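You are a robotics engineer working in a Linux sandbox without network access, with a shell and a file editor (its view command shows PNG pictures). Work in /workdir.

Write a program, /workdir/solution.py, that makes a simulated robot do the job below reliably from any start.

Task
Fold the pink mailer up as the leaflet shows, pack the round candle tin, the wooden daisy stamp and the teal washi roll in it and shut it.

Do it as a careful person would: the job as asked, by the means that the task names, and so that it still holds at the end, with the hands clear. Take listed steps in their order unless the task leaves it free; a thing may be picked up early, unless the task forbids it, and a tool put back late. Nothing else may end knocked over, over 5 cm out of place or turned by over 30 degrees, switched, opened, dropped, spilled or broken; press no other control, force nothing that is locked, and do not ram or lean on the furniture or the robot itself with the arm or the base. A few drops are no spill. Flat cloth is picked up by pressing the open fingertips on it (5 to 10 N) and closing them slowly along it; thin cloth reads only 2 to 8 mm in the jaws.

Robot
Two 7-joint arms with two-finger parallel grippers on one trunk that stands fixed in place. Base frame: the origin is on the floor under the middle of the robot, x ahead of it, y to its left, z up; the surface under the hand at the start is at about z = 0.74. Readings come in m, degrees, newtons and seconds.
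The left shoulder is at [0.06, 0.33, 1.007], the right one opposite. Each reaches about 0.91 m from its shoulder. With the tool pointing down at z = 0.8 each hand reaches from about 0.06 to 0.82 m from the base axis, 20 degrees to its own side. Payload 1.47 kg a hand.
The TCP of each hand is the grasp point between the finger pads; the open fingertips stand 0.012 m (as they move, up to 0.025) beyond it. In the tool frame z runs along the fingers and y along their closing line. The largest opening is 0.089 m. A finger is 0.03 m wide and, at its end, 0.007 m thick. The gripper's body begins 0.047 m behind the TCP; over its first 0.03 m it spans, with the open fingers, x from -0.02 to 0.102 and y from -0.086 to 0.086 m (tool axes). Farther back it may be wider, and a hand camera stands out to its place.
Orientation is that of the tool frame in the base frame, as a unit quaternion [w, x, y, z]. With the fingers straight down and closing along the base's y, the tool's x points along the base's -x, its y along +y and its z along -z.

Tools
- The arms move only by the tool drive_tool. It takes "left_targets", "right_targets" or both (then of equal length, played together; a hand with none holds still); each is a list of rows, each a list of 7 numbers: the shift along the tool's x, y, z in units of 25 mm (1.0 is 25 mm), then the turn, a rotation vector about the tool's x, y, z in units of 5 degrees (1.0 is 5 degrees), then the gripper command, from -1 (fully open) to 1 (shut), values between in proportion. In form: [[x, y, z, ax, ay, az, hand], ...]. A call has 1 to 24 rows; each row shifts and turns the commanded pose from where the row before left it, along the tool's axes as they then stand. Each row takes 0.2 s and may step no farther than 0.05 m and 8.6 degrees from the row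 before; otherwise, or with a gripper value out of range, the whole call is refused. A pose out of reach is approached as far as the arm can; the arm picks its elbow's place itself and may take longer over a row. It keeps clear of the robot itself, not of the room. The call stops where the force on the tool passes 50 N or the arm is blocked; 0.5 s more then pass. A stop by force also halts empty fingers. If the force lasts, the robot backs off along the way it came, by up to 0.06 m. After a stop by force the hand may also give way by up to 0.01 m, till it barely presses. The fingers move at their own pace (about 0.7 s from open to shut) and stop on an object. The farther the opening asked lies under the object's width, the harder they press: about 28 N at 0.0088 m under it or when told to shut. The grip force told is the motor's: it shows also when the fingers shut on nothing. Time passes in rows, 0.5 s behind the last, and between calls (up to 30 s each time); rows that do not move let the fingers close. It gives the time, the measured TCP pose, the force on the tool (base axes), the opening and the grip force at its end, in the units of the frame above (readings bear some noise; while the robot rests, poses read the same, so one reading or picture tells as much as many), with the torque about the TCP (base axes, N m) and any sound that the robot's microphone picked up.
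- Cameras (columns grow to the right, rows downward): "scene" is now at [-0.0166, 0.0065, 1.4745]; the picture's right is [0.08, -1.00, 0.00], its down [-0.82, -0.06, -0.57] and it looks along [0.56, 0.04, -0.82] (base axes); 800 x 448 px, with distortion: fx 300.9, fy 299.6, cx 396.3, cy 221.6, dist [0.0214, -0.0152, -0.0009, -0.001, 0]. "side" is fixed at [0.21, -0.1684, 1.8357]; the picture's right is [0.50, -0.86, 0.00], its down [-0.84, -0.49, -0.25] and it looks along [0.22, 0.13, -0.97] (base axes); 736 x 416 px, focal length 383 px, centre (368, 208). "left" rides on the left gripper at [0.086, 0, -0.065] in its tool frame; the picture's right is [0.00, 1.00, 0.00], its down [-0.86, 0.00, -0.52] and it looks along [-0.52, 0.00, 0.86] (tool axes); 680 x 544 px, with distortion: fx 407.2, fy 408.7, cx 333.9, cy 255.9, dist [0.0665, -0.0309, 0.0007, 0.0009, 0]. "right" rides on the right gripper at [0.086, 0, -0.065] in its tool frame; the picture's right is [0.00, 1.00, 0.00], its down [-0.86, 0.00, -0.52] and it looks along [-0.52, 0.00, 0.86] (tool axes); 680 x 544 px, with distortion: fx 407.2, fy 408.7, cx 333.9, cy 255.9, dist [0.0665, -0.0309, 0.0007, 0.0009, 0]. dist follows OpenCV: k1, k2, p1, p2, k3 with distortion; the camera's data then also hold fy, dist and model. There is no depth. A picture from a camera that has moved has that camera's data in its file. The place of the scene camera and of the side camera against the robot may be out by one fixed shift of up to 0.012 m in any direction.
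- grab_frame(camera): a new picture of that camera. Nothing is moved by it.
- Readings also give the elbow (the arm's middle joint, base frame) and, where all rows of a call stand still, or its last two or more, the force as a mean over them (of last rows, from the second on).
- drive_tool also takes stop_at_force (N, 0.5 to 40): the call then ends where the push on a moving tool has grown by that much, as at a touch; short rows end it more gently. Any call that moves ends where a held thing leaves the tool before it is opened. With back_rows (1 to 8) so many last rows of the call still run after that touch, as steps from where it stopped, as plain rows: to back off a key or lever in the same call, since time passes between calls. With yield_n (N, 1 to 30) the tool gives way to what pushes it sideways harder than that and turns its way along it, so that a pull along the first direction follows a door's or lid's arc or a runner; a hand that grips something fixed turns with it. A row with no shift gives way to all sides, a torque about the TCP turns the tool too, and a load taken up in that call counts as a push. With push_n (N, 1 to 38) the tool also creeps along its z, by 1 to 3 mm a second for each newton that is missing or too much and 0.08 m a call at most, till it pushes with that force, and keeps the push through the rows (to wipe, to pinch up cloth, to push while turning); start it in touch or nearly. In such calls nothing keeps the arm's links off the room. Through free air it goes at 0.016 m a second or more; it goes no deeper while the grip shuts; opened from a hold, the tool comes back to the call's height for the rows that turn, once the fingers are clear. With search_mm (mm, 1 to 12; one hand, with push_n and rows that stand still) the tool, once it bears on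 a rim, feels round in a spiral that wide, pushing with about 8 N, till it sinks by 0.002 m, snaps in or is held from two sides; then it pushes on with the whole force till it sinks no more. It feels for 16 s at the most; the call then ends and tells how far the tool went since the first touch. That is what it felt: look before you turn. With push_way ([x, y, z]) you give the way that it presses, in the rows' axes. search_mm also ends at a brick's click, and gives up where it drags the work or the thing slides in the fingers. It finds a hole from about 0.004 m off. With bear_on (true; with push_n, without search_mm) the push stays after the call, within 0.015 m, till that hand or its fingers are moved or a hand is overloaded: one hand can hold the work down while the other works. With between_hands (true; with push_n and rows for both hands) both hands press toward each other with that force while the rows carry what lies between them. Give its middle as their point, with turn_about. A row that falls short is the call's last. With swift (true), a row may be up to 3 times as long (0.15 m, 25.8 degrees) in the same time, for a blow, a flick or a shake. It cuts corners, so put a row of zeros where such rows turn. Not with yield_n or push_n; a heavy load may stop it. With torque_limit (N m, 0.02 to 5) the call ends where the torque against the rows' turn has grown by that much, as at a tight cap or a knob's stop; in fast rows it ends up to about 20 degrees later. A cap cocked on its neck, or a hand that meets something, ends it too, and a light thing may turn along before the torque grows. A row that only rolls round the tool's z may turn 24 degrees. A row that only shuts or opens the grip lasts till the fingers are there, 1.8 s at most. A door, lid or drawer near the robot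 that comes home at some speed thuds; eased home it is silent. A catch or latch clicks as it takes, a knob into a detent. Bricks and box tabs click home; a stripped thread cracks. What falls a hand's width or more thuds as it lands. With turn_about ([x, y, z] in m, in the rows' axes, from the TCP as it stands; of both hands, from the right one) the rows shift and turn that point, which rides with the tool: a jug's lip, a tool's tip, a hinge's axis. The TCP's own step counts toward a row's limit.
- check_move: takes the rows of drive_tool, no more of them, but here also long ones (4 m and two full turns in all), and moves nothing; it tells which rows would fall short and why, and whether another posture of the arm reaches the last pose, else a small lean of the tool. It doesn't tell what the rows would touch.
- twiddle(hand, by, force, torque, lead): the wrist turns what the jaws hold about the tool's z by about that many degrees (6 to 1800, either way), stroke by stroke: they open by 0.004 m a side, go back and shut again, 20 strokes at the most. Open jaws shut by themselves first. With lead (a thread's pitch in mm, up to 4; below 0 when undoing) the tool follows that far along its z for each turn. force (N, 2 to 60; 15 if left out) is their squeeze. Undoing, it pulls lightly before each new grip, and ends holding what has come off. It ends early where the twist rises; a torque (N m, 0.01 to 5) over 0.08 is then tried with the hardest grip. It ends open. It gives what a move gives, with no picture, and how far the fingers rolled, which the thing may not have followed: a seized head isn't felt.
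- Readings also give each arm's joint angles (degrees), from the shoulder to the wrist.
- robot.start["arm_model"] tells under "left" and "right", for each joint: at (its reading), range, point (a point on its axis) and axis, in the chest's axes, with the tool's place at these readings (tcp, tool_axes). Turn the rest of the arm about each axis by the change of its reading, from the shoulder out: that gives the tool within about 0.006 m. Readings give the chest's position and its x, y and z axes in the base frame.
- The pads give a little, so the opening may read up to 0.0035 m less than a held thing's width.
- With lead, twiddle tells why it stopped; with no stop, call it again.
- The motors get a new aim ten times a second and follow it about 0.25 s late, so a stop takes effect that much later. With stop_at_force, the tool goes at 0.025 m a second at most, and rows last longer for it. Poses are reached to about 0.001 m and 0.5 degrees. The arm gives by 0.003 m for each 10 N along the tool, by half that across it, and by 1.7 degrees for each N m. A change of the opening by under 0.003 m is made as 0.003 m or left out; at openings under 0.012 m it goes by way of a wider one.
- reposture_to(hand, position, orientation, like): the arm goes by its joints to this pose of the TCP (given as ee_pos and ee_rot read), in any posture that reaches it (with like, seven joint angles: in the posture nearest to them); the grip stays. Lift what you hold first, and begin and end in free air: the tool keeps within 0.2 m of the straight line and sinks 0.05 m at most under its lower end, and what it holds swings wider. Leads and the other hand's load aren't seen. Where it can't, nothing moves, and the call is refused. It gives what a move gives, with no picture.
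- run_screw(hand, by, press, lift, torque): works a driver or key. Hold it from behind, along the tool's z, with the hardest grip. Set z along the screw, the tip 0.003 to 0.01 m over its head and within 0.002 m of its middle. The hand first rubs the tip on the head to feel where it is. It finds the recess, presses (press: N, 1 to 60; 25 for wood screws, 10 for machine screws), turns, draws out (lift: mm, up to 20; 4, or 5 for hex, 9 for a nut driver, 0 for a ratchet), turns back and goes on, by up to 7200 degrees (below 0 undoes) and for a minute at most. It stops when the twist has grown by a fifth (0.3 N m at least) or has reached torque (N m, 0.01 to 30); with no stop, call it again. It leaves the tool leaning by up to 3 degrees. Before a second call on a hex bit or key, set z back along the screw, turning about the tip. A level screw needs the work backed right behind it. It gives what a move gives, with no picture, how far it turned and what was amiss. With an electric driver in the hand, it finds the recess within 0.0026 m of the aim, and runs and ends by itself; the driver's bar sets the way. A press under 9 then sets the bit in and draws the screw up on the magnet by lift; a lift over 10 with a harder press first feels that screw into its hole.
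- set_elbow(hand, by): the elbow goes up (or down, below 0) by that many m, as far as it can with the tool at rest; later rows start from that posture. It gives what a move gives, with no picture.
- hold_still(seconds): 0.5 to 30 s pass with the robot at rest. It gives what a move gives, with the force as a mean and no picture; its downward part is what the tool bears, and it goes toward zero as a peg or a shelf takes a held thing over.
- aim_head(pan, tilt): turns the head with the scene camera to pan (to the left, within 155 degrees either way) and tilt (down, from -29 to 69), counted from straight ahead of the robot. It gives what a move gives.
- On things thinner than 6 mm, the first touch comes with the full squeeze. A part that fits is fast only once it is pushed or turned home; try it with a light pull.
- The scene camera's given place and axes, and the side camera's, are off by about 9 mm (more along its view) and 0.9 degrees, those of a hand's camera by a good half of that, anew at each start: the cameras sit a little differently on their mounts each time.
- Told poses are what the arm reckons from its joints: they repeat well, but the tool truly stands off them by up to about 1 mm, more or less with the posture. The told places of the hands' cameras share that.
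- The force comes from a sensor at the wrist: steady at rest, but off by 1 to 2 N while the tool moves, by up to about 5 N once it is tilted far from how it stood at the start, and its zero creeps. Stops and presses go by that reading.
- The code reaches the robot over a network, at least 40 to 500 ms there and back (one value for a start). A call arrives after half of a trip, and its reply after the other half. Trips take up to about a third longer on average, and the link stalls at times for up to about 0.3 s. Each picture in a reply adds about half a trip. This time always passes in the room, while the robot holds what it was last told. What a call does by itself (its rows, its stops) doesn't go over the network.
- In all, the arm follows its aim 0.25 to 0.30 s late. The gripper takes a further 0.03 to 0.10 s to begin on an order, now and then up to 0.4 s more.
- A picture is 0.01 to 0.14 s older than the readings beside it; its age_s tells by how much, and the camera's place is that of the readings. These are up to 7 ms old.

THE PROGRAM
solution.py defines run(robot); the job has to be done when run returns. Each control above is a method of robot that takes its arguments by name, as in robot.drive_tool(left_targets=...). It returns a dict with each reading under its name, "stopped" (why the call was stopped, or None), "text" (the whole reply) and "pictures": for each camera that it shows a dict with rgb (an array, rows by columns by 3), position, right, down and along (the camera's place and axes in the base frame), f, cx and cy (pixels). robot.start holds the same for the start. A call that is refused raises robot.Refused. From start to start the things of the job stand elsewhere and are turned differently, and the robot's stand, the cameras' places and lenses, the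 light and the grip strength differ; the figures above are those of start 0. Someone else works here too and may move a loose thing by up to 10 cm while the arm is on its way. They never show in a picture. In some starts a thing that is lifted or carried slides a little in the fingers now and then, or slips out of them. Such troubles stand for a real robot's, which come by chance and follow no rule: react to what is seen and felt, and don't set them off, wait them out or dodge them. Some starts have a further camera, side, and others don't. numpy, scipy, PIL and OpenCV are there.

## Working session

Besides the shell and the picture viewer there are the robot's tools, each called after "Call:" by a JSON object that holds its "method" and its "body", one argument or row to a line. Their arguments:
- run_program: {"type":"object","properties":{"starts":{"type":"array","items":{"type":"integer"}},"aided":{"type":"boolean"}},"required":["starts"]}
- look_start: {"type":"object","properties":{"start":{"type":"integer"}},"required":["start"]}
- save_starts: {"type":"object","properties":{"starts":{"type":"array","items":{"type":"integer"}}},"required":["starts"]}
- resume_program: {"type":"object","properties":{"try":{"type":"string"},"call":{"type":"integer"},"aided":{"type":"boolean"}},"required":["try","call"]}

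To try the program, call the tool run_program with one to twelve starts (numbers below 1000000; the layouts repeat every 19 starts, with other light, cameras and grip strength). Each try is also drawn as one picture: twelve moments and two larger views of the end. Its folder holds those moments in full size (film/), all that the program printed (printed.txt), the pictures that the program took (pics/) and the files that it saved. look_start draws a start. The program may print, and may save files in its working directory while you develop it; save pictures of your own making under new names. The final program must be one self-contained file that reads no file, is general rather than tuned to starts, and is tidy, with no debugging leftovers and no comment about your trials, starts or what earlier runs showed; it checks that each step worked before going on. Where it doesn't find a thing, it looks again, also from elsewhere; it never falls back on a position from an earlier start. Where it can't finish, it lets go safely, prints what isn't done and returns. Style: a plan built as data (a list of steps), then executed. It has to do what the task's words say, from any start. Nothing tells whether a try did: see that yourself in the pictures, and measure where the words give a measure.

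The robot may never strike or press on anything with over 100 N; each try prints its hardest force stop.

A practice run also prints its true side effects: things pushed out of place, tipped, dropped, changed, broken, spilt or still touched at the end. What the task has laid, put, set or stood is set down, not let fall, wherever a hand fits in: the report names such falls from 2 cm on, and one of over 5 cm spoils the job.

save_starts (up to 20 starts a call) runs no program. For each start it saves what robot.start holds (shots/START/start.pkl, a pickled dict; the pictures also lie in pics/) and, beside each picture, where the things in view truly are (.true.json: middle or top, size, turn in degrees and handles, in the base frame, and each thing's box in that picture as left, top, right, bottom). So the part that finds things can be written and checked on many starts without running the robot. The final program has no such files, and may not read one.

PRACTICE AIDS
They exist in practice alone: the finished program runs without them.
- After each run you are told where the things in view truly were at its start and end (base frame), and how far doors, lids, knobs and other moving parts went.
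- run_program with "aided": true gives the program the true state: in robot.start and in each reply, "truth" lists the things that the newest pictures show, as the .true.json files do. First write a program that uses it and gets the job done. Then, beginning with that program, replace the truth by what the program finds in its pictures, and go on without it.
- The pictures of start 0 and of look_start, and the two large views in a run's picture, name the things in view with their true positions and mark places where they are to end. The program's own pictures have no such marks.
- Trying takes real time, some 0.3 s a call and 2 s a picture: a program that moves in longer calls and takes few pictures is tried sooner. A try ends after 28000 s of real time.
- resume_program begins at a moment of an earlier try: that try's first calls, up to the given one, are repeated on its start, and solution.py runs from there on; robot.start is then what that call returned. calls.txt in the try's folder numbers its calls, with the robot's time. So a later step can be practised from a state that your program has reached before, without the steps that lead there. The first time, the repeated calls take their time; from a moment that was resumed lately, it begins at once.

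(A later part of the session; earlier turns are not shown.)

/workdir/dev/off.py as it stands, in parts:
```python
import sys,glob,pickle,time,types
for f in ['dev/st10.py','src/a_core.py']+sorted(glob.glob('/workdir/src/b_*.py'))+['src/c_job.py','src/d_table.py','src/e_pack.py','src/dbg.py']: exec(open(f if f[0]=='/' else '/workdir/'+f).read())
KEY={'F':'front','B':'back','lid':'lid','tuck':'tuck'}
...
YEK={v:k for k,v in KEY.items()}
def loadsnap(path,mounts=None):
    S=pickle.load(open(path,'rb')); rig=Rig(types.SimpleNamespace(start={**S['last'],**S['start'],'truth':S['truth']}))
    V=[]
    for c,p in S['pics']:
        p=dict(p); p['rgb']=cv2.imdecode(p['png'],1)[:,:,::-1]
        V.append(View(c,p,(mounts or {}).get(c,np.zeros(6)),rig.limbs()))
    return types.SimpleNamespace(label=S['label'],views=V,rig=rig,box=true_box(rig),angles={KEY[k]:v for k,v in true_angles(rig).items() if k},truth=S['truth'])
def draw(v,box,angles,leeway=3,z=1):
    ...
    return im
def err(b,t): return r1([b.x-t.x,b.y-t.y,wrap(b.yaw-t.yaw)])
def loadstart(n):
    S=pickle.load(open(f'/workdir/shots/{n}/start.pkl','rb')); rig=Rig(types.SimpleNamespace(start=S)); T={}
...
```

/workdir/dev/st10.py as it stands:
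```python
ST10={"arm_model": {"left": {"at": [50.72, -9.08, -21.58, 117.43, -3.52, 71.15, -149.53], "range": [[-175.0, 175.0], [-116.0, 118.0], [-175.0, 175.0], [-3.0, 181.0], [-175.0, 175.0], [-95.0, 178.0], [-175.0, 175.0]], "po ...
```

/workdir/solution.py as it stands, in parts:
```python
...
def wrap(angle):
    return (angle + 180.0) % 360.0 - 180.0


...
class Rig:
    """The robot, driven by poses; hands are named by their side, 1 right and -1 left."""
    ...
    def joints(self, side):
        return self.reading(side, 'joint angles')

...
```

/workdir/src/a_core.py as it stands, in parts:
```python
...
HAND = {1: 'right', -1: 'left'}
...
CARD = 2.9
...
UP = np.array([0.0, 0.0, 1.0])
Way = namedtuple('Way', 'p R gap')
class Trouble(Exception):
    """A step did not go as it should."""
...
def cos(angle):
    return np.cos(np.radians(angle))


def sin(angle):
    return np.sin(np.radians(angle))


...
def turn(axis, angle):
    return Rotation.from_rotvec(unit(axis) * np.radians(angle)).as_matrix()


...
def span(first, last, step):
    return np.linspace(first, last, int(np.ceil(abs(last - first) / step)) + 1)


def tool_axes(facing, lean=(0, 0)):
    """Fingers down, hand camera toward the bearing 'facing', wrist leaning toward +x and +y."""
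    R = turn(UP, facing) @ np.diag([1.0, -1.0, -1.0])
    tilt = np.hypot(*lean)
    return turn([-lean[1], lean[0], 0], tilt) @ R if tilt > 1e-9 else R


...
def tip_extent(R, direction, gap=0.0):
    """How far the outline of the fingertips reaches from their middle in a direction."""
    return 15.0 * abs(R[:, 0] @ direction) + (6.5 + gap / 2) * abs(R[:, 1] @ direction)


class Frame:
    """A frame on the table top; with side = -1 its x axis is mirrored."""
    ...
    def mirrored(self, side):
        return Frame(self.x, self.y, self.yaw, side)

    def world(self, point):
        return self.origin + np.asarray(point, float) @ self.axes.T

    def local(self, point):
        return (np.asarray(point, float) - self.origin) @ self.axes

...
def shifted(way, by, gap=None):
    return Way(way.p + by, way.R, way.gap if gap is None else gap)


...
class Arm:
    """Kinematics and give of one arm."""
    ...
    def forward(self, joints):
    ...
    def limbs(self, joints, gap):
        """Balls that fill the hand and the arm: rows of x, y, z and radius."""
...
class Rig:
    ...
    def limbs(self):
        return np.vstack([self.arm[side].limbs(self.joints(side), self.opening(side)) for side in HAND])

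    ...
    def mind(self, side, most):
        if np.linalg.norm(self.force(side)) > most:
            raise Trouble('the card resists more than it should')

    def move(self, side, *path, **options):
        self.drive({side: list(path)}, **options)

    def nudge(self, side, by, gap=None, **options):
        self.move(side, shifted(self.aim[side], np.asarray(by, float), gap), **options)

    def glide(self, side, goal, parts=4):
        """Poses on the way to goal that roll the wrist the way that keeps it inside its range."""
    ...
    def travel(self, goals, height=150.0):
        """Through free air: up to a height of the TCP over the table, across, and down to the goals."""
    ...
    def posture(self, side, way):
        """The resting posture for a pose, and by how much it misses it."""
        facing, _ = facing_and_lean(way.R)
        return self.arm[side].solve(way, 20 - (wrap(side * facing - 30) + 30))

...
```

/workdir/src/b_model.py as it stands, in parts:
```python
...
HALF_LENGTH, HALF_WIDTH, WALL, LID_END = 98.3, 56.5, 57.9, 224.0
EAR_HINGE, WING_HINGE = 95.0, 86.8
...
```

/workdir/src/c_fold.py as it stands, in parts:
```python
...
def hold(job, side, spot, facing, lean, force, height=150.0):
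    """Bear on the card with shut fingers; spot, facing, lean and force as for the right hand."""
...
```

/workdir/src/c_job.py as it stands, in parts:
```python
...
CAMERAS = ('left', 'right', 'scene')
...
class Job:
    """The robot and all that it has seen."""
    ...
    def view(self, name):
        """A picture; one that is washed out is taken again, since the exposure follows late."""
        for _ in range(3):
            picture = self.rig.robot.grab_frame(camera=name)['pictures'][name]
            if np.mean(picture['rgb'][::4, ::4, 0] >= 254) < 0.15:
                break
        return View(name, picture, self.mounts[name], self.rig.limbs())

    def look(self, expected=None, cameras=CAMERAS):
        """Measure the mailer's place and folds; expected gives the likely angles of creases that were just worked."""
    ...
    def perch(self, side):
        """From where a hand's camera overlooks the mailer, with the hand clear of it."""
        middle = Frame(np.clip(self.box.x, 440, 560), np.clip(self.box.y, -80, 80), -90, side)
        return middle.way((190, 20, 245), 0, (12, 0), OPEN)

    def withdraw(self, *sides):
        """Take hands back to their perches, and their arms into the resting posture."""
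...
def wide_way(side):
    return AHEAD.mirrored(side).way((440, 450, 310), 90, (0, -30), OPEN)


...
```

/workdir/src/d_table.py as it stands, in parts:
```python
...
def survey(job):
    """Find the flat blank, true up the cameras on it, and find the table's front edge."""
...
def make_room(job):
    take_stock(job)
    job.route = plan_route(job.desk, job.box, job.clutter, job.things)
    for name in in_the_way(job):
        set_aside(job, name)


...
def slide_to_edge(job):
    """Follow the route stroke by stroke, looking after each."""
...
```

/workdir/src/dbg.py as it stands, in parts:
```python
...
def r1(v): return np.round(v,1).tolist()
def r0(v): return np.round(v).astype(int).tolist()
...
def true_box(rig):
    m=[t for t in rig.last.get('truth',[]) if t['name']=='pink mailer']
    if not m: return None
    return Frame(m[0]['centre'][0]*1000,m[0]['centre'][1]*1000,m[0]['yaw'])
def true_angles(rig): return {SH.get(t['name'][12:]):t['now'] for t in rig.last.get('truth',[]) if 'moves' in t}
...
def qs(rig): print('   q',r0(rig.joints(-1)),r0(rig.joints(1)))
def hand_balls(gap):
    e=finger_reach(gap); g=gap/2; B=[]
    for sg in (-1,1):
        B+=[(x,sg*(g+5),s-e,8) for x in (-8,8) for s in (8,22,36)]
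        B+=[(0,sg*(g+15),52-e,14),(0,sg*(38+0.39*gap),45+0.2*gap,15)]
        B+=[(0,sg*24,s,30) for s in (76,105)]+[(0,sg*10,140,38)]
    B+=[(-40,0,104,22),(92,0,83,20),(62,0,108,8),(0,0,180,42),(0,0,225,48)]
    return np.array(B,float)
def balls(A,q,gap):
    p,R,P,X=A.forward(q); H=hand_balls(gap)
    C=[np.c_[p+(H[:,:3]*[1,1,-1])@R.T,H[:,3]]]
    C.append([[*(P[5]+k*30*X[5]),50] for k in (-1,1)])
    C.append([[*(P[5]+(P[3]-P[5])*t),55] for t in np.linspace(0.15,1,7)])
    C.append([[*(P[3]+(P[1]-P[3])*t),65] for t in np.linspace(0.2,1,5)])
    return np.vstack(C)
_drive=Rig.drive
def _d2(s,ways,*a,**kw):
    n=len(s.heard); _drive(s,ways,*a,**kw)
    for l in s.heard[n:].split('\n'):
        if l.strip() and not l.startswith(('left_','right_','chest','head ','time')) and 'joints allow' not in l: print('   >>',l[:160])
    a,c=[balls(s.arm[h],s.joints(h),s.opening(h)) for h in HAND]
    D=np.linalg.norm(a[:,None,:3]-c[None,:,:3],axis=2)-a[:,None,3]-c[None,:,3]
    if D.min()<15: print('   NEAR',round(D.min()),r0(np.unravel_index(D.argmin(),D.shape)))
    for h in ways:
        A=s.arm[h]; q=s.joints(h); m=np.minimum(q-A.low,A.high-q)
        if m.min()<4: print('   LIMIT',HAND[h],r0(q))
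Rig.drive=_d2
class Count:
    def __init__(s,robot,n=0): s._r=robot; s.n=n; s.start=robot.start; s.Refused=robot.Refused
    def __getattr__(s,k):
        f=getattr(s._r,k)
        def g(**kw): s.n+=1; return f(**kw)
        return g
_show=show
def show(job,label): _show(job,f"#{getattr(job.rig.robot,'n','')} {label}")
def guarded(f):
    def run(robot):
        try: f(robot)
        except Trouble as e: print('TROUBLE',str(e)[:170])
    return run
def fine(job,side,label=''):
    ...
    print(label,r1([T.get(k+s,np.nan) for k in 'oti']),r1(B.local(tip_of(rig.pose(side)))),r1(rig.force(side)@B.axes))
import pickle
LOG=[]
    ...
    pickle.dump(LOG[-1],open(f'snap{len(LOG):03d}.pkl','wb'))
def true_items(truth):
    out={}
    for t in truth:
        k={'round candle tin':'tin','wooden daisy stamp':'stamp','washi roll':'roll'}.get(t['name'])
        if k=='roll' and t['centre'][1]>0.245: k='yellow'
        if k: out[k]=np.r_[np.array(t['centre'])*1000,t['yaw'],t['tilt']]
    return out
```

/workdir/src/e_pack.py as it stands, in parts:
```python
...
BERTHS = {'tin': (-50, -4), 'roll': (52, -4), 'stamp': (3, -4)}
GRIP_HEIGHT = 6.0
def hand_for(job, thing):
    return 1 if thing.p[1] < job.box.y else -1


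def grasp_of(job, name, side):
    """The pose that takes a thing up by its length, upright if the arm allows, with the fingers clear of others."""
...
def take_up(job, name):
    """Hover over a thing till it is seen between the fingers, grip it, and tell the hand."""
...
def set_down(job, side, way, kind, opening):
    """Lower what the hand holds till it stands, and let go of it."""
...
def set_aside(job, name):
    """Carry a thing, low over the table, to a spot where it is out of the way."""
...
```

View /workdir/v/a.png

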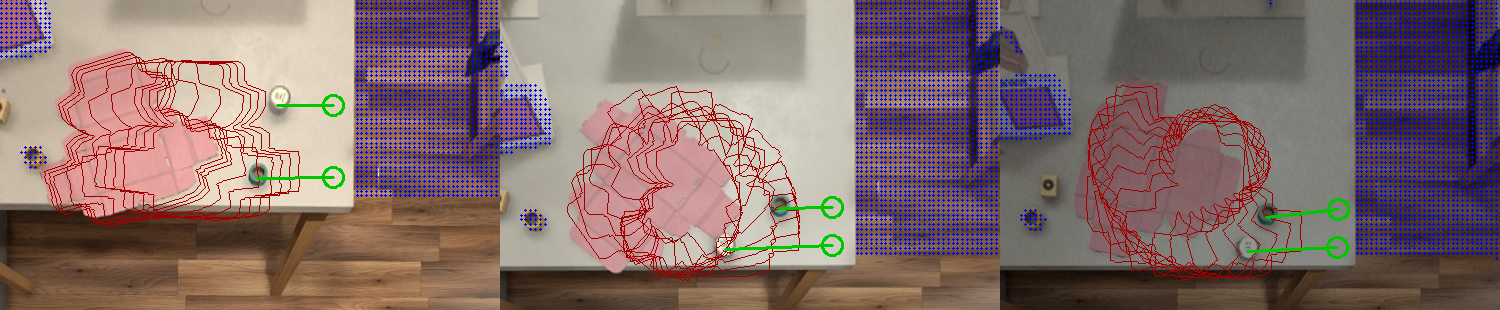

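```bash
cd /workdir; rm src/c_fold.py src/c_lid.py; cat > src/f_fold.py <<'E'


# ---------------------------------------------------------------- folding the walls
# Each fold is written for the right hand; for the left one the mailer's frame is mirrored.

Hold = namedtuple('Hold', 'point facing lean gap push')


def hold_down(job, side, hold):
    """Bear on the mailer with one hand, and see where that leaves it."""
    frame = job.box.mirrored(side)
    rise = tip_extent(tool_axes(hold.facing, hold.lean), UP) if not hold.gap else 0.0
    way = frame.way(np.add(hold.point, rise * UP), hold.facing, hold.lean, hold.gap)
    job.rig.travel({side: shifted(way, 30 * UP)}, 255)
    job.rig.press(side, way, frame.axes @ np.array(hold.push, float))
    job.look(cameras=(HAND[-side], 'scene'))


def swung(frame, way, pivot, axis, angle):
    """A pose turned about a line of the frame."""
    R = turn(frame.axes @ axis * frame.side, angle)
    pivot = frame.world(pivot)
    return Way(pivot + R @ (way.p - pivot), R @ way.R, way.gap)


def front_wall(job, side):
    """Lift the front wall from beneath, where it overhangs the table, and press it far over so that it stays up."""
    rig, frame = job.rig, job.box.mirrored(side)

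    def at(y, z, lean):
        return frame.way((55, y, z), 90, (0, lean), on=(15, 0, 0))

    def arc(angle):
        return at(-HALF_WIDTH - 48 * cos(angle) - 1.5 * sin(angle), 1.5 + 48 * sin(angle) - 1.5 * cos(angle), -25)

    if job.desk.local(frame.world((55, -104, 0)))[1] > -9:
        raise Trouble('the front wall does not overhang the table')
    rig.travel({side: at(-130, 20, -25)})
    rig.move(side, at(-125, -17, -25), at(-104, -17, -25), *map(arc, span(-10, 105, 11)), step=12)
    for _ in range(2):
        rig.move(side, at(-30, 46, -15), at(-12, 42, -5), at(3, 32, 0), step=10)
        rig.insist(side, at(8, 21, 0), 12, 17)
        rig.move(side, at(-5, 40, 0), at(-35, 45, -25), at(-60, 49, -25), step=15)
    rig.move(side, at(-90, 50, -25), step=15)


def pinch_front(job, side, x, height):
    rig = job.rig
    grip = job.box.mirrored(side).way((x, -HALF_WIDTH, height))
    rig.travel({side: shifted(grip, (75 - height) * UP, 36)})
    rig.move(side, shifted(grip, 0, 36), step=15)
    rig.mind(side, 8)
    rig.move(side, grip)
    if not 1.5 < rig.opening(side) < 5:
        raise Trouble('the front wall is not between the fingers')
    return grip


def station(job):
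    """Where the folding goes on once the front wall stands."""
    inset = np.clip(STATION_X - job.desk.x, HALF_WIDTH + 15, 200)
    return Frame(*job.desk.world([job.route[-1, 0], inset, 0])[:2], job.desk.yaw)


STATION_X = 495.0


def crease_back(job, side):
    """With the back wall held down, tip the rest up by the front wall, so that the back wall stays raised
    enough for a finger to get under it; then set the mailer down at its station."""
    rig, frame = job.rig, job.box.mirrored(side)
    grip = pinch_front(job, side, 55, 30)

    def raised(angle):
        return swung(frame, grip, (0, HALF_WIDTH, 1.5), (1, 0, 0), -angle)

    rig.move(side, *map(raised, span(0, 50, 4)), *map(raised, span(50, 20, 5)))
    job.withdraw(-side)
    placed = station(job).mirrored(side).way((55, -HALF_WIDTH, 30))
    rig.move(side, *map(raised, span(20, 1, 4)), shifted(placed, UP), placed, step=12)
    rig.nudge(side, 0, 30)
    job.box = station(job)


def back_wall(job, side):
    """Lift the lid and back wall from beneath, and press the wall far over."""
    rig, frame = job.rig, job.box.mirrored(side)

    def at(angle, radius, x, lean):
        point = (x, HALF_WIDTH + radius * cos(angle) + 1.5 * sin(angle), 1.5 + radius * sin(angle) - 1.5 * cos(angle))
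        return frame.way(point, 90, lean, on=(-15, 0, 0))

    rig.travel({side: frame.way((110, 228, 50), 90, (40, 0), on=(-15, 0, 0))})
    rig.move(side, at(10, 165, 91, (40, 0)), *(at(a, 145, 91, (40, a / 6)) for a in span(12, 50, 7)),
             *(at(a, 140, 88, (40, 8)) for a in span(57, 85, 7)), at(92, 125, 80, (38, 18)),
             at(95, 95, 65, (30, 22)), at(97, 70, 50, (25, 24)), at(100, 52, 42, (20, 25)), step=15)
    give = rig.give(side) @ frame.axes
    for _ in range(2):
        rig.move(side, *(shifted(at(a, 52, 36, (8, 25)), -give @ [0, 5, up])
                         for a, up in ((115, 2), (130, 6), (145, 10))), step=8)
        rig.insist(side, at(160, 52, 36, (8, 25)), 20, 26)
        rig.dwell(3)
        rig.move(side, *(at(a, 50, 38, (10, 27)) for a in span(150, 100, 10)), step=10)
    rig.move(side, at(95, 50, 55, (28, 25)), at(75, 55, 75, (42, 22)), step=10)
    rig.move(side, *(frame.way(p, 90, (45, 15)) for p in ((95, 118, 35), (180, 125, 50))))


def ear(job, side, end):
    """Sweep an ear in with the shut fingers, till it nearly meets its wall."""
    rig, frame = job.rig, job.box.mirrored(side)

    def at(angle, radius=34.0):
        late = np.clip((angle - 30) / 110, 0, 1)
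        lean = (40 - 15 * late, -22 * late * end)
        R = tool_axes(180, lean)
        outward, normal = np.array([cos(angle), -end * sin(angle), 0]), np.array([sin(angle), end * cos(angle), 0])
        hinge = np.array([EAR_HINGE, end * (HALF_WIDTH + 2), 18 + tip_extent(R, UP)])
        return frame.way(hinge + radius * outward + (CARD / 2 + tip_extent(R, normal)) * normal, 180, lean)

    behind = shifted(at(15), frame.axes @ [-5, 62 * end, 0])
    rig.travel({side: shifted(behind, frame.axes @ [30, 0, 30])})
    rig.move(side, behind, at(15), *map(at, span(30, 164, 15)), step=12)
    rig.move(side, *(at(a, 30) for a in span(155, 50, 15)), step=12)
    rig.nudge(side, frame.axes @ [40, 0, 40])


def front_ear(job, side):
    ear(job, side, -1)


def back_ear(job, side):
    ear(job, side, 1)


def crease_side(job, side):
    """Roll the mailer onto a side flap, so that the flap stays raised enough for a finger to get under it."""
    rig, frame = job.rig, job.box.mirrored(side)
    grip = pinch_front(job, side, 50, 18)

    def rolled(angle):
        return swung(frame, shifted(grip, UP * min(angle / 5, 2)), (HALF_LENGTH, 0, 1.5), (0, 1, 0), angle)

    rig.move(side, *map(rolled, span(0, 52, 4)), *map(rolled, span(52, 0, 6)))
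    rig.nudge(side, 0, 30)
    rig.nudge(side, 60 * UP)


def side_wall(job, side):
    """Raise the side flap, roll it over the ears between the open fingers, pinch its tabs into their slots,
    and press it home from above."""
    rig, frame = job.rig, job.box.mirrored(side)

    def inner_tip(x, z, lean, gap):
        return frame.way((x, 0, z), 90, (lean, -6), gap, on=(0, -gap / 2, 0))

    def under(angle, radius, gap):
        return inner_tip(HALF_LENGTH + radius * cos(angle), radius * sin(angle), 42, gap)

    def over(angle):
        reach, lean = np.interp(angle, (110, 150), (40, 47)), np.interp(angle, (60, 150), (42, 3))
        top = min(max(angle / 2, angle - 12), 98)
        x = HALF_LENGTH - 6.9 * sin(top) - reach * sin(angle) + 1.5 * cos(angle)
        z = 59.5 + 6.9 * cos(top) + reach * cos(angle) + 1.5 * sin(angle)
        return inner_tip(x, z, lean, (100.3 - x) / cos(lean) if angle > 65 else 60)

    rig.travel({side: under(14, 150, 0)})
    rig.move(side, under(5, 135, 0), under(6, 106, 0),
             *(under(a, 104, np.clip(1.2 * (a - 25), 0, 60)) for a in span(12, 90, 6)), step=12)
    rig.move(side, *map(over, span(15, 150, 6)), step=8)
    rig.heard = ''
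    for gap, z in ((30, 14), (27, 14), (24, 16), (21, 18.5), (18, 21), (15, 23.5), (12, 26)):
        rig.move(side, inner_tip(100.3 - gap, z, 0, gap))
    rig.move(side, frame.way((95, 0, 27), 90, (0, -6)))
    thickness = rig.opening(side)
    rig.nudge(side, 0, 24)
    rig.nudge(side, 46 * UP)
    if not 7 < thickness < 13:
        raise Trouble('the inner wall did not come down against the ears')
    top = frame.way((95, 0, 61), 90, (0, -3))
    rig.move(side, shifted(top, 12 * UP, 24), shifted(top, 10 * UP))
    rig.move(side, top, shifted(top, -28 * rig.give(side) @ UP), step=4)
    rig.move(side, top, shifted(top, 20 * UP), step=8)
E
cat > src/g_lid.py <<'E'


# ---------------------------------------------------------------- the lid

LID_HINGE = np.array([0, HALF_WIDTH, WALL + CARD / 2])
LID_LENGTH = LID_END - HALF_WIDTH - WALL


def lid_axes(tilt):
    """Columns: across the lid, along it from its hinge, and out of its inner face; tilt is forward from upright."""
    return turn((1, 0, 0), tilt) @ np.array([[1.0, 0, 0], [0, 0, -1], [0, 1, 0]])


def wing(job, side):
    """Fold a wing over onto the lid; the lid, which gives easily, first leans on the other hand."""
    rig, frame = job.rig, job.box.mirrored(side)

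    def at(angle, tilt, off=0.0):
        lean = np.interp(angle, (0, 90, 170), (45, 35, 15)), np.interp(angle, (0, 90, 170), (15, 0, -10))
        axes = lid_axes(tilt)
        normal = axes @ [sin(angle), 0, -cos(angle)]
        point = LID_HINGE + axes @ [WING_HINGE + 36 * cos(angle), 62, 36 * sin(angle)]
        return frame.way(point + normal * (CARD / 2 + off + tip_extent(tool_axes(90, lean), normal)), 90, lean)

    tilt = job.angles['lid']
    behind = at(0, tilt, 22)
    rig.travel({side: shifted(behind, frame.axes @ [45, 0, 35])}, 220)
    rig.move(side, behind, at(0, tilt), step=15)
    for stretch in (((5, -20), (10, -5), (15, 5), (30, 8), (45, 8), (60, 8), (75, 6)),
                    ((90, 0), (105, -10), (115, -25), (120, -40), (120, -55))):
        rig.move(side, *(at(*pose) for pose in stretch), step=8)
        rig.mind(side, 14)
    rig.move(side, at(125, -70), at(135, -76), at(150, -76), step=8)
    rig.move(side, at(120, -60), at(100, -45), at(80, -35), at(75, -35, 25), step=12)


def tuck_flap(job, side):
    """Pinch the tuck flap and fold it forward."""
    rig, frame = job.rig, job.box.mirrored(side)

    def at(tilt, angle, lean, gap):
        point = LID_HINGE + lid_axes(tilt) @ [0, LID_LENGTH, 0] + lid_axes(tilt + angle) @ [30, 20, -CARD / 2]
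        way = frame.way(point, 0, (0, -lean), gap, on=(0, -max(gap, CARD) / 2, 0))
        return swung(frame, way, point, lid_axes(lean)[:, 2], -18)

    fork = frame.way((30, 150, 160), 0, (18, 0), 80)
    rig.travel({side: shifted(fork, 50 * UP)}, 255)
    rig.move(side, fork, frame.way((30, 105, 170), 0, (18, 0), 70), *(at(-10, 10, 0, gap) for gap in (50, 25, 0)), step=12)
    if not 1.5 < rig.opening(side) < 5:
        raise Trouble('the tuck flap is not between the fingers')
    rig.move(side, *(at(-10 - 60 * u, 10 + 100 * u, 40 * u, 0) for u in span(0, 1, 0.08)), step=10)
    rig.dwell(3)
    rig.move(side, *(at(-70 + 36 * u, 110 - 58 * u, 40 - 22 * u, 0) for u in span(0, 1, 0.15)), step=10)
    rig.nudge(side, 0, 30)
    rig.nudge(side, -45 * rig.aim[side].R[:, 2])


def shut(job, side):
    """Bring the lid forward, squeeze the tuck flap under it, lead that in behind the front wall, press the lid down."""
    rig, frame = job.rig, job.box.mirrored(side)

    def on_lid(tilt, reach):
        return LID_HINGE + lid_axes(tilt) @ [0, reach, -CARD / 2]

    def behind(tilt, reach, gap, lean=0.0):
        return frame.way(on_lid(tilt, reach), 0, (0, -lean), gap, on=(0, -gap / 2, 0))

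    def astride(tilt, reach, angle, radius=31):
        front = LID_HINGE + lid_axes(tilt) @ [0, LID_LENGTH, 0] + lid_axes(tilt + angle) @ [0, radius, -CARD / 2]
        _, ahead, down = on_lid(tilt, reach) - front
        return behind(tilt, reach, np.hypot(ahead, down), np.degrees(np.arctan2(down, ahead)))

    fork = frame.way((0, 152, 128), 0, (0, 0), 86, on=(0, -43, 0))
    rig.travel({side: shifted(fork, 75 * UP)}, 255)
    rig.move(side, fork, *(behind(t, 88, 80) for t in span(-20, 15, 9)), step=12)
    rig.move(side, *(behind(t, 88, 76) for t in span(25, 55, 10)), step=8)
    rig.mind(side, 14)
    for stretch in (((55, 86, 55), (55, 83, 70, 29), (55, 80, 85, 27), (55, 76, 100, 25), (56, 72, 114, 24)),
                    ((62, 72, 114, 24), (69, 72, 112, 24)), ((74, 72, 108, 22), (78, 72, 102, 20)),
                    ((78, 72, 90, 18), (78, 74, 75, 14))):
        rig.move(side, *(astride(*pose) for pose in stretch), step=6)
        rig.mind(side, 14)
    rig.move(side, behind(78, 78, 48, 8), behind(79, 84, 54), behind(84, 88, 54), behind(88, 88, 54), step=4)
    rig.mind(side, 14)
    rig.move(side, behind(92, 88, 54), behind(97, 88, 54), step=3)
    rig.move(side, behind(75, 88, 64), shifted(behind(75, 88, 64), 60 * UP), step=10)
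E
cat >> src/e_pack.py <<'E'


def pack(job, name):
    """Take a thing up, see how it sits in the fingers, and set it down on its berth in the mailer."""
    rig, kind = job.rig, KINDS[name]
    if abs(grasp_of(job, name, hand_for(job, job.things[name])).R[2, 2]) < 0.99:
        set_aside(job, name)
    side = take_up(job, name)
    frame = job.box.mirrored(side)
    x, y = BERTHS[name]
    facings = (180,) if x * side > 20 else (0,) if x * side < -20 else (0, 180)
    way = frame.way((x * side, y, CARD + GRIP_HEIGHT), facings[0], (0, 0), kind.length)._replace(gap=rig.aim[side].gap)
    rig.nudge(side, 10 * UP, step=10, carrying=True)
    beside = shifted(way, frame.axes @ [175 - x * side, -15, 12])
    rig.move(side, shifted(rig.aim[side], 25 * UP), *rig.glide(side, shifted(beside, 25 * UP)), step=25, carrying=True)
    rig.move(side, shifted(beside, 62 * UP), shifted(way, 72 * UP), step=25, carrying=True)
    set_down(job, side, way, kind, 10)
    rig.nudge(side, 75 * UP, step=20)
    job.packed.add(name)
    job.withdraw(side)
E
cat > src/h_plan.py <<'E'


# ---------------------------------------------------------------- the plan

Fold = namedtuple('Fold', 'title act side hold result')

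ON_FLOOR = Hold((35, 0, CARD), 0, (22, 0), 0, (0, 0, 28))
BEFORE_LID = Hold((12, 0, CARD), 270, (0, 0), 0, (0, 0, 28))
FOLDS = [
    Fold('fold up the front wall', front_wall, 1, Hold((5, 16, CARD), 0, (30, 5), 0, (0, -3, 28)),
         {'front': 90, ('ear', 1, -1): -40, ('ear', -1, -1): -40}),
    Fold('crease the back wall', crease_back, 1, Hold((55, 78, CARD), 0, (30, 0), 0, (0, 0, 22)), {'back': 18}),
    Fold('fold up the back wall', back_wall, 1, Hold((-30, -13, CARD), 270, (0, -20), 0, (0, 2, 28)),
         {'back': 90, 'lid': -34, ('ear', 1, 1): -36, ('ear', -1, 1): -36}),
    *(Fold('fold in an ear', act, side, ON_FLOOR, {('ear', side, end): 88})
      for side in (1, -1) for act, end in ((front_ear, -1), (back_ear, 1))),
    *(fold for side in (1, -1) for fold in (
        Fold('crease a side', crease_side, side, None, {('outer', side): 23}),
        Fold('fold a side', side_wall, side, ON_FLOOR, {('outer', side): 90, ('top', side): 92, ('inner', side): 87}))),
    *(Fold('fold a wing', wing, side, BEFORE_LID, {('wing', side): 89, 'lid': -30}) for side in (1, -1)),
    Fold('fold the tuck', tuck_flap, 1, Hold((15, -10, CARD), 270, (8, -20), 0, (0, 0, 28)), {'tuck': 55, 'lid': -35}),
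    Fold('shut', shut, 1, Hold((106, 0, WALL + 0.5), 0, (20, 0), 64, (0, 0, 24)), {'lid': 90, 'tuck': 88}),
]


def fold(job, step):
    if step.hold:
        hold_down(job, -step.side, step.hold)
    step.act(job, step.side)
    job.withdraw(step.side, -step.side)
    job.look(step.result)
E
cat > dev/reach.py <<'E'
exec(open('/workdir/dev/off.py').read())
for f in ('f_fold','g_lid','h_plan'): exec(open(f'/workdir/src/{f}.py').read())
class Fake(Rig):
    def __init__(s):
        s.arm={h:Arm(ST10,n) for h,n in HAND.items()}; s.aim={h:wide_way(h) for h in HAND}; s.bearing=set(); s.rec=[]; s.zero={}
    def drive(s,ways,*a,**k):
        for h,p in ways.items(): s.rec+=[(h,w) for w in p]; s.aim[h]=p[-1]
    def pose(s,h): return s.aim[h]
    def settle(s,h): pass
    def give(s,h): return np.zeros((3,3))
    def opening(s,h): return s.op
    def force(s,h): return np.zeros(3)
    def press(s,h,w,f): s.move(h,w)
    def insist(s,h,w,*a): s.move(h,w)
    def dwell(s,t): pass
def check(steps,X,Y):
    for st in steps:
        row=[]
        for x in X:
            for y in Y:
                job=Job.__new__(Job); job.rig=rig=Fake(); job.box=Frame(x,y,-90); job.desk=Frame(x-84,0,-90); job.route=np.array([[-y,139,0]]); job.angles={'lid':-35}
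                job.look=lambda *a,**k:0; job.withdraw=lambda *h:[rig.travel({s:job.perch(s)},255) for s in h]; job.withdraw(1,-1); rig.op=10 if st.act is side_wall else 3
                fold(job,st); worst=0; marg=(999,0)
                for h,w in rig.rec[::3]:
                    q,m=rig.posture(h,w); A=rig.arm[h]; P=A.forward(q)[2]; worst=max(worst,np.linalg.norm(P[5]-P[1])+m); mm=np.minimum(q-A.low,A.high-q); marg=min(marg,(mm.min(),mm.argmin()+1))
                row.append(f'{worst:3.0f}/{marg[0]:2.0f}q{marg[1]}')
        print(f'{st.act.__name__:12s}{st.side:2d}',' '.join(row),flush=True)
if __name__=='__main__':
    check(FOLDS[:2],(394,545),(-70,0,70)); print()
    check([FOLDS[i] for i in (2,3,4,7,8,11,13,14)],(460,495,532),(-70,0,70))
E
time python dev/reach.py
```

```text
front_wall   1 430/ 8q4 405/20q4 400/33q4 547/29q4 523/36q4 514/36q4
crease_back  1 518/27q4 544/36q4 577/31q7 653/10q4 683/23q4 708/23q4

back_wall    1 575/36q4 576/36q4 596/36q4 607/36q4 608/36q4 627/36q4 641/36q4 642/36q4 662/21q4
front_ear    1 448/19q4 422/19q4 445/23q4 475/26q4 452/26q4 475/29q4 505/33q4 486/33q4 507/35q4
back_ear     1 466/12q7 463/16q7 469/28q7 499/18q7 495/26q7 500/35q7 533/24q7 529/32q7 533/36q4
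crease_side  1 436/32q4 421/35q4 446/36q4 465/36q4 451/36q4 472/36q4 496/36q4 483/36q4 500/36q4
side_wall    1 455/36q4 441/36q4 476/36q4 481/36q4 467/36q4 501/36q4 510/36q4 496/36q4 528/36q4
wing         1 537/36q4 528/35q7 528/27q7 569/36q4 561/32q7 560/24q7 603/36q4 595/30q7 594/22q7
tuck_flap    1 530/36q4 550/36q4 576/31q4 562/36q4 580/36q4 606/30q7 595/36q4 613/36q4 637/27q7
shut         1 533/19q7 566/12q7 604/ 8q7 562/23q7 594/17q7 631/12q7 594/29q7 624/22q7 655/12q4
real	0m16.023s
user	0m15.598s
sys	0m0.100s
```

```bash
cd /workdir; python - <<'E'
s=open('src/f_fold.py').read()
s=s.replace('''def pinch_front(job, side, x, height):
    rig = job.rig
    grip = job.box.mirrored(side).way((x, -HALF_WIDTH, height))
    rig.travel({side: shifted(grip, (75 - height) * UP, 36)})''','''def pinch_front(job, side, x, height, lean=0.0):
    rig = job.rig
    grip = job.box.mirrored(side).way((x, -HALF_WIDTH, height), 0, (lean, 0))
    rig.travel({side: shifted(grip, (82 - height) * UP, 36)})''')
s=s.replace("grip = pinch_front(job, side, 55, 30)","grip = pinch_front(job, side, 50, 30, 35)")
s=s.replace("way((55, -HALF_WIDTH, 30))\n    rig.move(side, *map(raised","way((50, -HALF_WIDTH, 30), 0, (35, 0))\n    rig.move(side, *map(raised")
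s=s.replace("90, (40, 0), on=(-15, 0, 0))})","90, (40, -8), on=(-15, 0, 0))})").replace("at(10, 165, 91, (40, 0)), *(at(a, 145, 91, (40, a / 6))","at(10, 165, 91, (40, -8)), *(at(a, 145, 91, (40, 0.4 * a - 12))")
open('src/f_fold.py','w').write(s)
s=open('src/dbg.py').read()
s=s[:s.index('import pickle')]+s[s.index('def true_items'):]
s+='''
import pickle,base64,zlib,time as _time
KEY={'F':'front','B':'back','lid':'lid','tuck':'tuck'}
for _s,_c in ((1,'R'),(-1,'L')): KEY.update({f'e{_c}F':('ear',_s,-1),f'e{_c}B':('ear',_s,1),'o'+_c:('outer',_s),'t'+_c:('top',_s),'i'+_c:('inner',_s),'w'+_c:('wing',_s)})
YEK={v:k for k,v in KEY.items()}
def err(b,t): return r1([*t.local(b.origin)[:2],wrap(b.yaw-t.yaw)])
DBG=dict(pics=[],truth={},label='',cheat=True,known={})
def merge_truth(r):
    for t in r.get('truth',[]): DBG['truth'][(t['name'],t['centre'][1]>0.245 if t['name']=='washi roll' else 0)]=t
class Count:
    def __init__(s,robot,n=0): s._r=robot; s.n=n; s.start=robot.start; s.Refused=robot.Refused
    def __getattr__(s,k):
        f=getattr(s._r,k)
        def g(**kw):
            s.n+=1; r=f(**kw)
            if k!='grab_frame': DBG['pics']=[]; DBG['truth']={}
            else:
                c=kw['camera']; p=dict(r['pictures'][c]); p['png']=cv2.imencode('.png',p.pop('rgb')[:,:,::-1])[1]
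                DBG['pics']=[q for q in DBG['pics'] if q[0]!=c]+[(c,p)]
            merge_truth(r)
            return r
        return g
def dump(job,tag,**more):
    rig=job.rig
    pickle.dump(dict(label=DBG['label'],pics=DBG['pics'],truth=list(DBG['truth'].values()),mounts=job.mounts,last={k:v for k,v in rig.last.items() if k not in('pictures','truth')},start={k:rig.robot.start[k] for k in ('arm_model','chest position','chest axes')},**more),open(f'{tag}{rig.robot.n:03d}.pkl','wb'))
_look=Job.look
def _l2(job,expected=None,cameras=CAMERAS):
    prior=dict(box0=(job.box.x,job.box.y,job.box.yaw),angles0=dict(job.angles),expected=expected); views=None; note=''; t0=_time.process_time()
    try: views=_look(job,expected,cameras)
    except Trouble as e:
        if not DBG['cheat']: dump(job,'look',**prior); raise
        note=' LOOK FAILED'
    dump(job,'look',**prior); rig=job.rig; rig.last['truth']=list(DBG['truth'].values()); T=true_box(rig)
    if T is None: print(f' #{rig.robot.n} look',r1([job.box.x,job.box.y,job.box.yaw]),' '.join(f'{YEK[k]}={job.angles[k]:.0f}' for k in expected or ()),note); return views
    A={KEY[k]:v for k,v in true_angles(rig).items() if k}; e=err(job.box,T); K=DBG['known']
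    ch=' '.join(f'{YEK[k]}={v:.0f}'+(f'({job.angles.get(k,0):.0f})' if abs(job.angles.get(k,0)-v)>4 else '') for k,v in A.items() if abs(K.get(k,0)-v)>2.5 or abs(job.angles.get(k,0)-v)>6)
    K.update({k:v for k,v in A.items() if abs(K.get(k,0)-v)>2.5})
    print(f' #{rig.robot.n}',r0([T.x,T.y,T.yaw]),'err',e,ch,note)
    if DBG['cheat']:
        if np.hypot(*e[:2])>2 or abs(e[2])>1.5: job.box=T
        if job.angles or expected: job.angles={**job.angles,**A}
    return views
Job.look=_l2
def save(job,label):
    S={k:v for k,v in job.__dict__.items() if k not in('rig','seen')}
    S={k:('Frame',v.x,v.y,v.yaw) if isinstance(v,Frame) else {n:tuple(t) for n,t in v.items()} if k=='things' else v for k,v in S.items()}
    S['_n']=job.rig.robot.n; S['_gaps']={h:job.rig.aim[h].gap for h in HAND}; S['_start']={k:job.rig.robot.start[k] for k in ('arm_model','chest position','chest axes')}; S['_known']=DBG['known']
    pickle.dump(S,open(f"state{S['_n']:03d}.pkl",'wb')); DBG['label']=label; print(f"#{S['_n']} t={job.rig.last['time']:.0f} {label}")
def restore(robot):
    if 'STATE' not in globals(): return Job(Count(robot,0))
    S=pickle.loads(zlib.decompress(base64.b64decode(STATE))); robot.start.update(S.pop('_start')); job=Job(Count(robot,S.pop('_n'))); DBG['known']=S.pop('_known')
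    for h,g in S.pop('_gaps').items(): job.rig.aim[h]=job.rig.aim[h]._replace(gap=g)
    for k,v in S.items(): setattr(job,k,Frame(*v[1:]) if isinstance(v,tuple) and v and v[0]=='Frame' else {n:Thing(*t) for n,t in v.items()} if k=='things' else v)
    return job
_ft=find_thing
def find_thing(view,kind,middle,reach,base=0.0):
    t=_ft(view,kind,middle,reach,base); k=[n for n,q in KINDS.items() if q is kind][0]; T=true_items(DBG['truth'].values())
    if DBG['pics']: print(f'   {k} {view.name} {r0(t.p)} s={t.score:.2f}',('err',r0(t.p-T[k][:3]+[0,0,kind.height/2]),round(wrap(2*(t.yaw-T[k][3]))/2) if k=='stamp' else '') if k in T else '')
    return t
'''
a=s.index('def hand_balls'); b=s.index('_drive=Rig.drive')
s=s[:a]+s[b:]
s=s.replace("a,c=[balls(s.arm[h],s.joints(h),s.opening(h)) for h in HAND]","a,c=[s.arm[h].limbs(s.joints(h),s.opening(h)) for h in HAND]").replace("if D.min()<15:","if D.min()<3:")
s=s.replace("print('   >>',l[:160])","print('   >>',f\"#{s.robot.n}\",l[:110].split('; the comm')[0])")
s=s.replace("    n=len(s.heard); _drive(s,ways,*a,**kw)\n","    n=len(s.heard); _drive(s,ways,*a,**kw); n=max(n,DBG.get('hn',0) if DBG.get('hn',0)<=len(s.heard) else 0); DBG['hn']=len(s.heard)\n")
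a=s.index('class Count:'); b=s.index('_show=show')
s=s[:a]+s[b:]
s=s.replace("except Trouble as e: print('TROUBLE',str(e)[:170])","except Trouble as e:\n            import traceback; print('TROUBLE',str(e)[:170],[f.name for f in traceback.extract_tb(e.__traceback__)][2:])")
open('src/dbg.py','w').write(s)
s=open('dev/off.py').read()
s=s.replace("['src/c_job.py','src/d_table.py','src/e_pack.py','src/dbg.py']","sorted(glob.glob('/workdir/src/[c-h]_*.py'))+['src/dbg.py']")
a=s.index("KEY={"); b=s.index("def loadsnap"); s=s[:a]+s[b:]
s=s.replace("def err(b,t): return r1([b.x-t.x,b.y-t.y,wrap(b.yaw-t.yaw)])\n","").replace("(mounts or {}).get(c,np.zeros(6))","(mounts or S.get('mounts',{})).get(c,np.zeros(6))").replace("return types.SimpleNamespace(label=S['label'],","return types.SimpleNamespace(raw=S,label=S['label'],")
open('dev/off.py','w').write(s)
E
cat > dev/m.sh <<'E'
#!/bin/bash
cd /workdir
( cat dev/st10.py src/[a-h]_*.py src/dbg.py; if [ -n "$1" ]; then python -c "import sys,zlib,base64; print('STATE=',repr(base64.b64encode(zlib.compress(open(sys.argv[1],'rb').read())).decode()))" $1; fi; cat - ) > solution.py; python -m py_compile solution.py
E
sed -i "/^for f in ('f_fold'/d; s/^    check(FOLDS\[:2\].*/    check(FOLDS[1:2],(394,545),(-70,0,30)); print()/; s/^    check(\[FOLDS.*/    check([FOLDS[i] for i in (2,)],(495,532),(-70,0,30))/" dev/reach.py; python dev/reach.py
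dev/m.sh <<'E'
@guarded
def run(robot):
    job=restore(robot); rig=job.rig
    survey(job); dump(job,'cal'); save(job,'room'); print(job.desk.x,job.desk.yaw)
    make_room(job); print(r0(job.route)); save(job,'slide')
    slide_to_edge(job); job.withdraw(1,-1)
    for i,st in enumerate(FOLDS[:-1]):
        save(job,f'{i} {st.act.__name__} {st.side}'); fold(job,st)
    save(job,'pack')
E
```

```text
crease_back  1 454/19q4 455/25q4 462/28q4 589/36q4 595/36q4 600/36q4

back_wall    1 594/36q4 599/36q4 610/36q4 626/36q4 633/36q4 644/36q4
```

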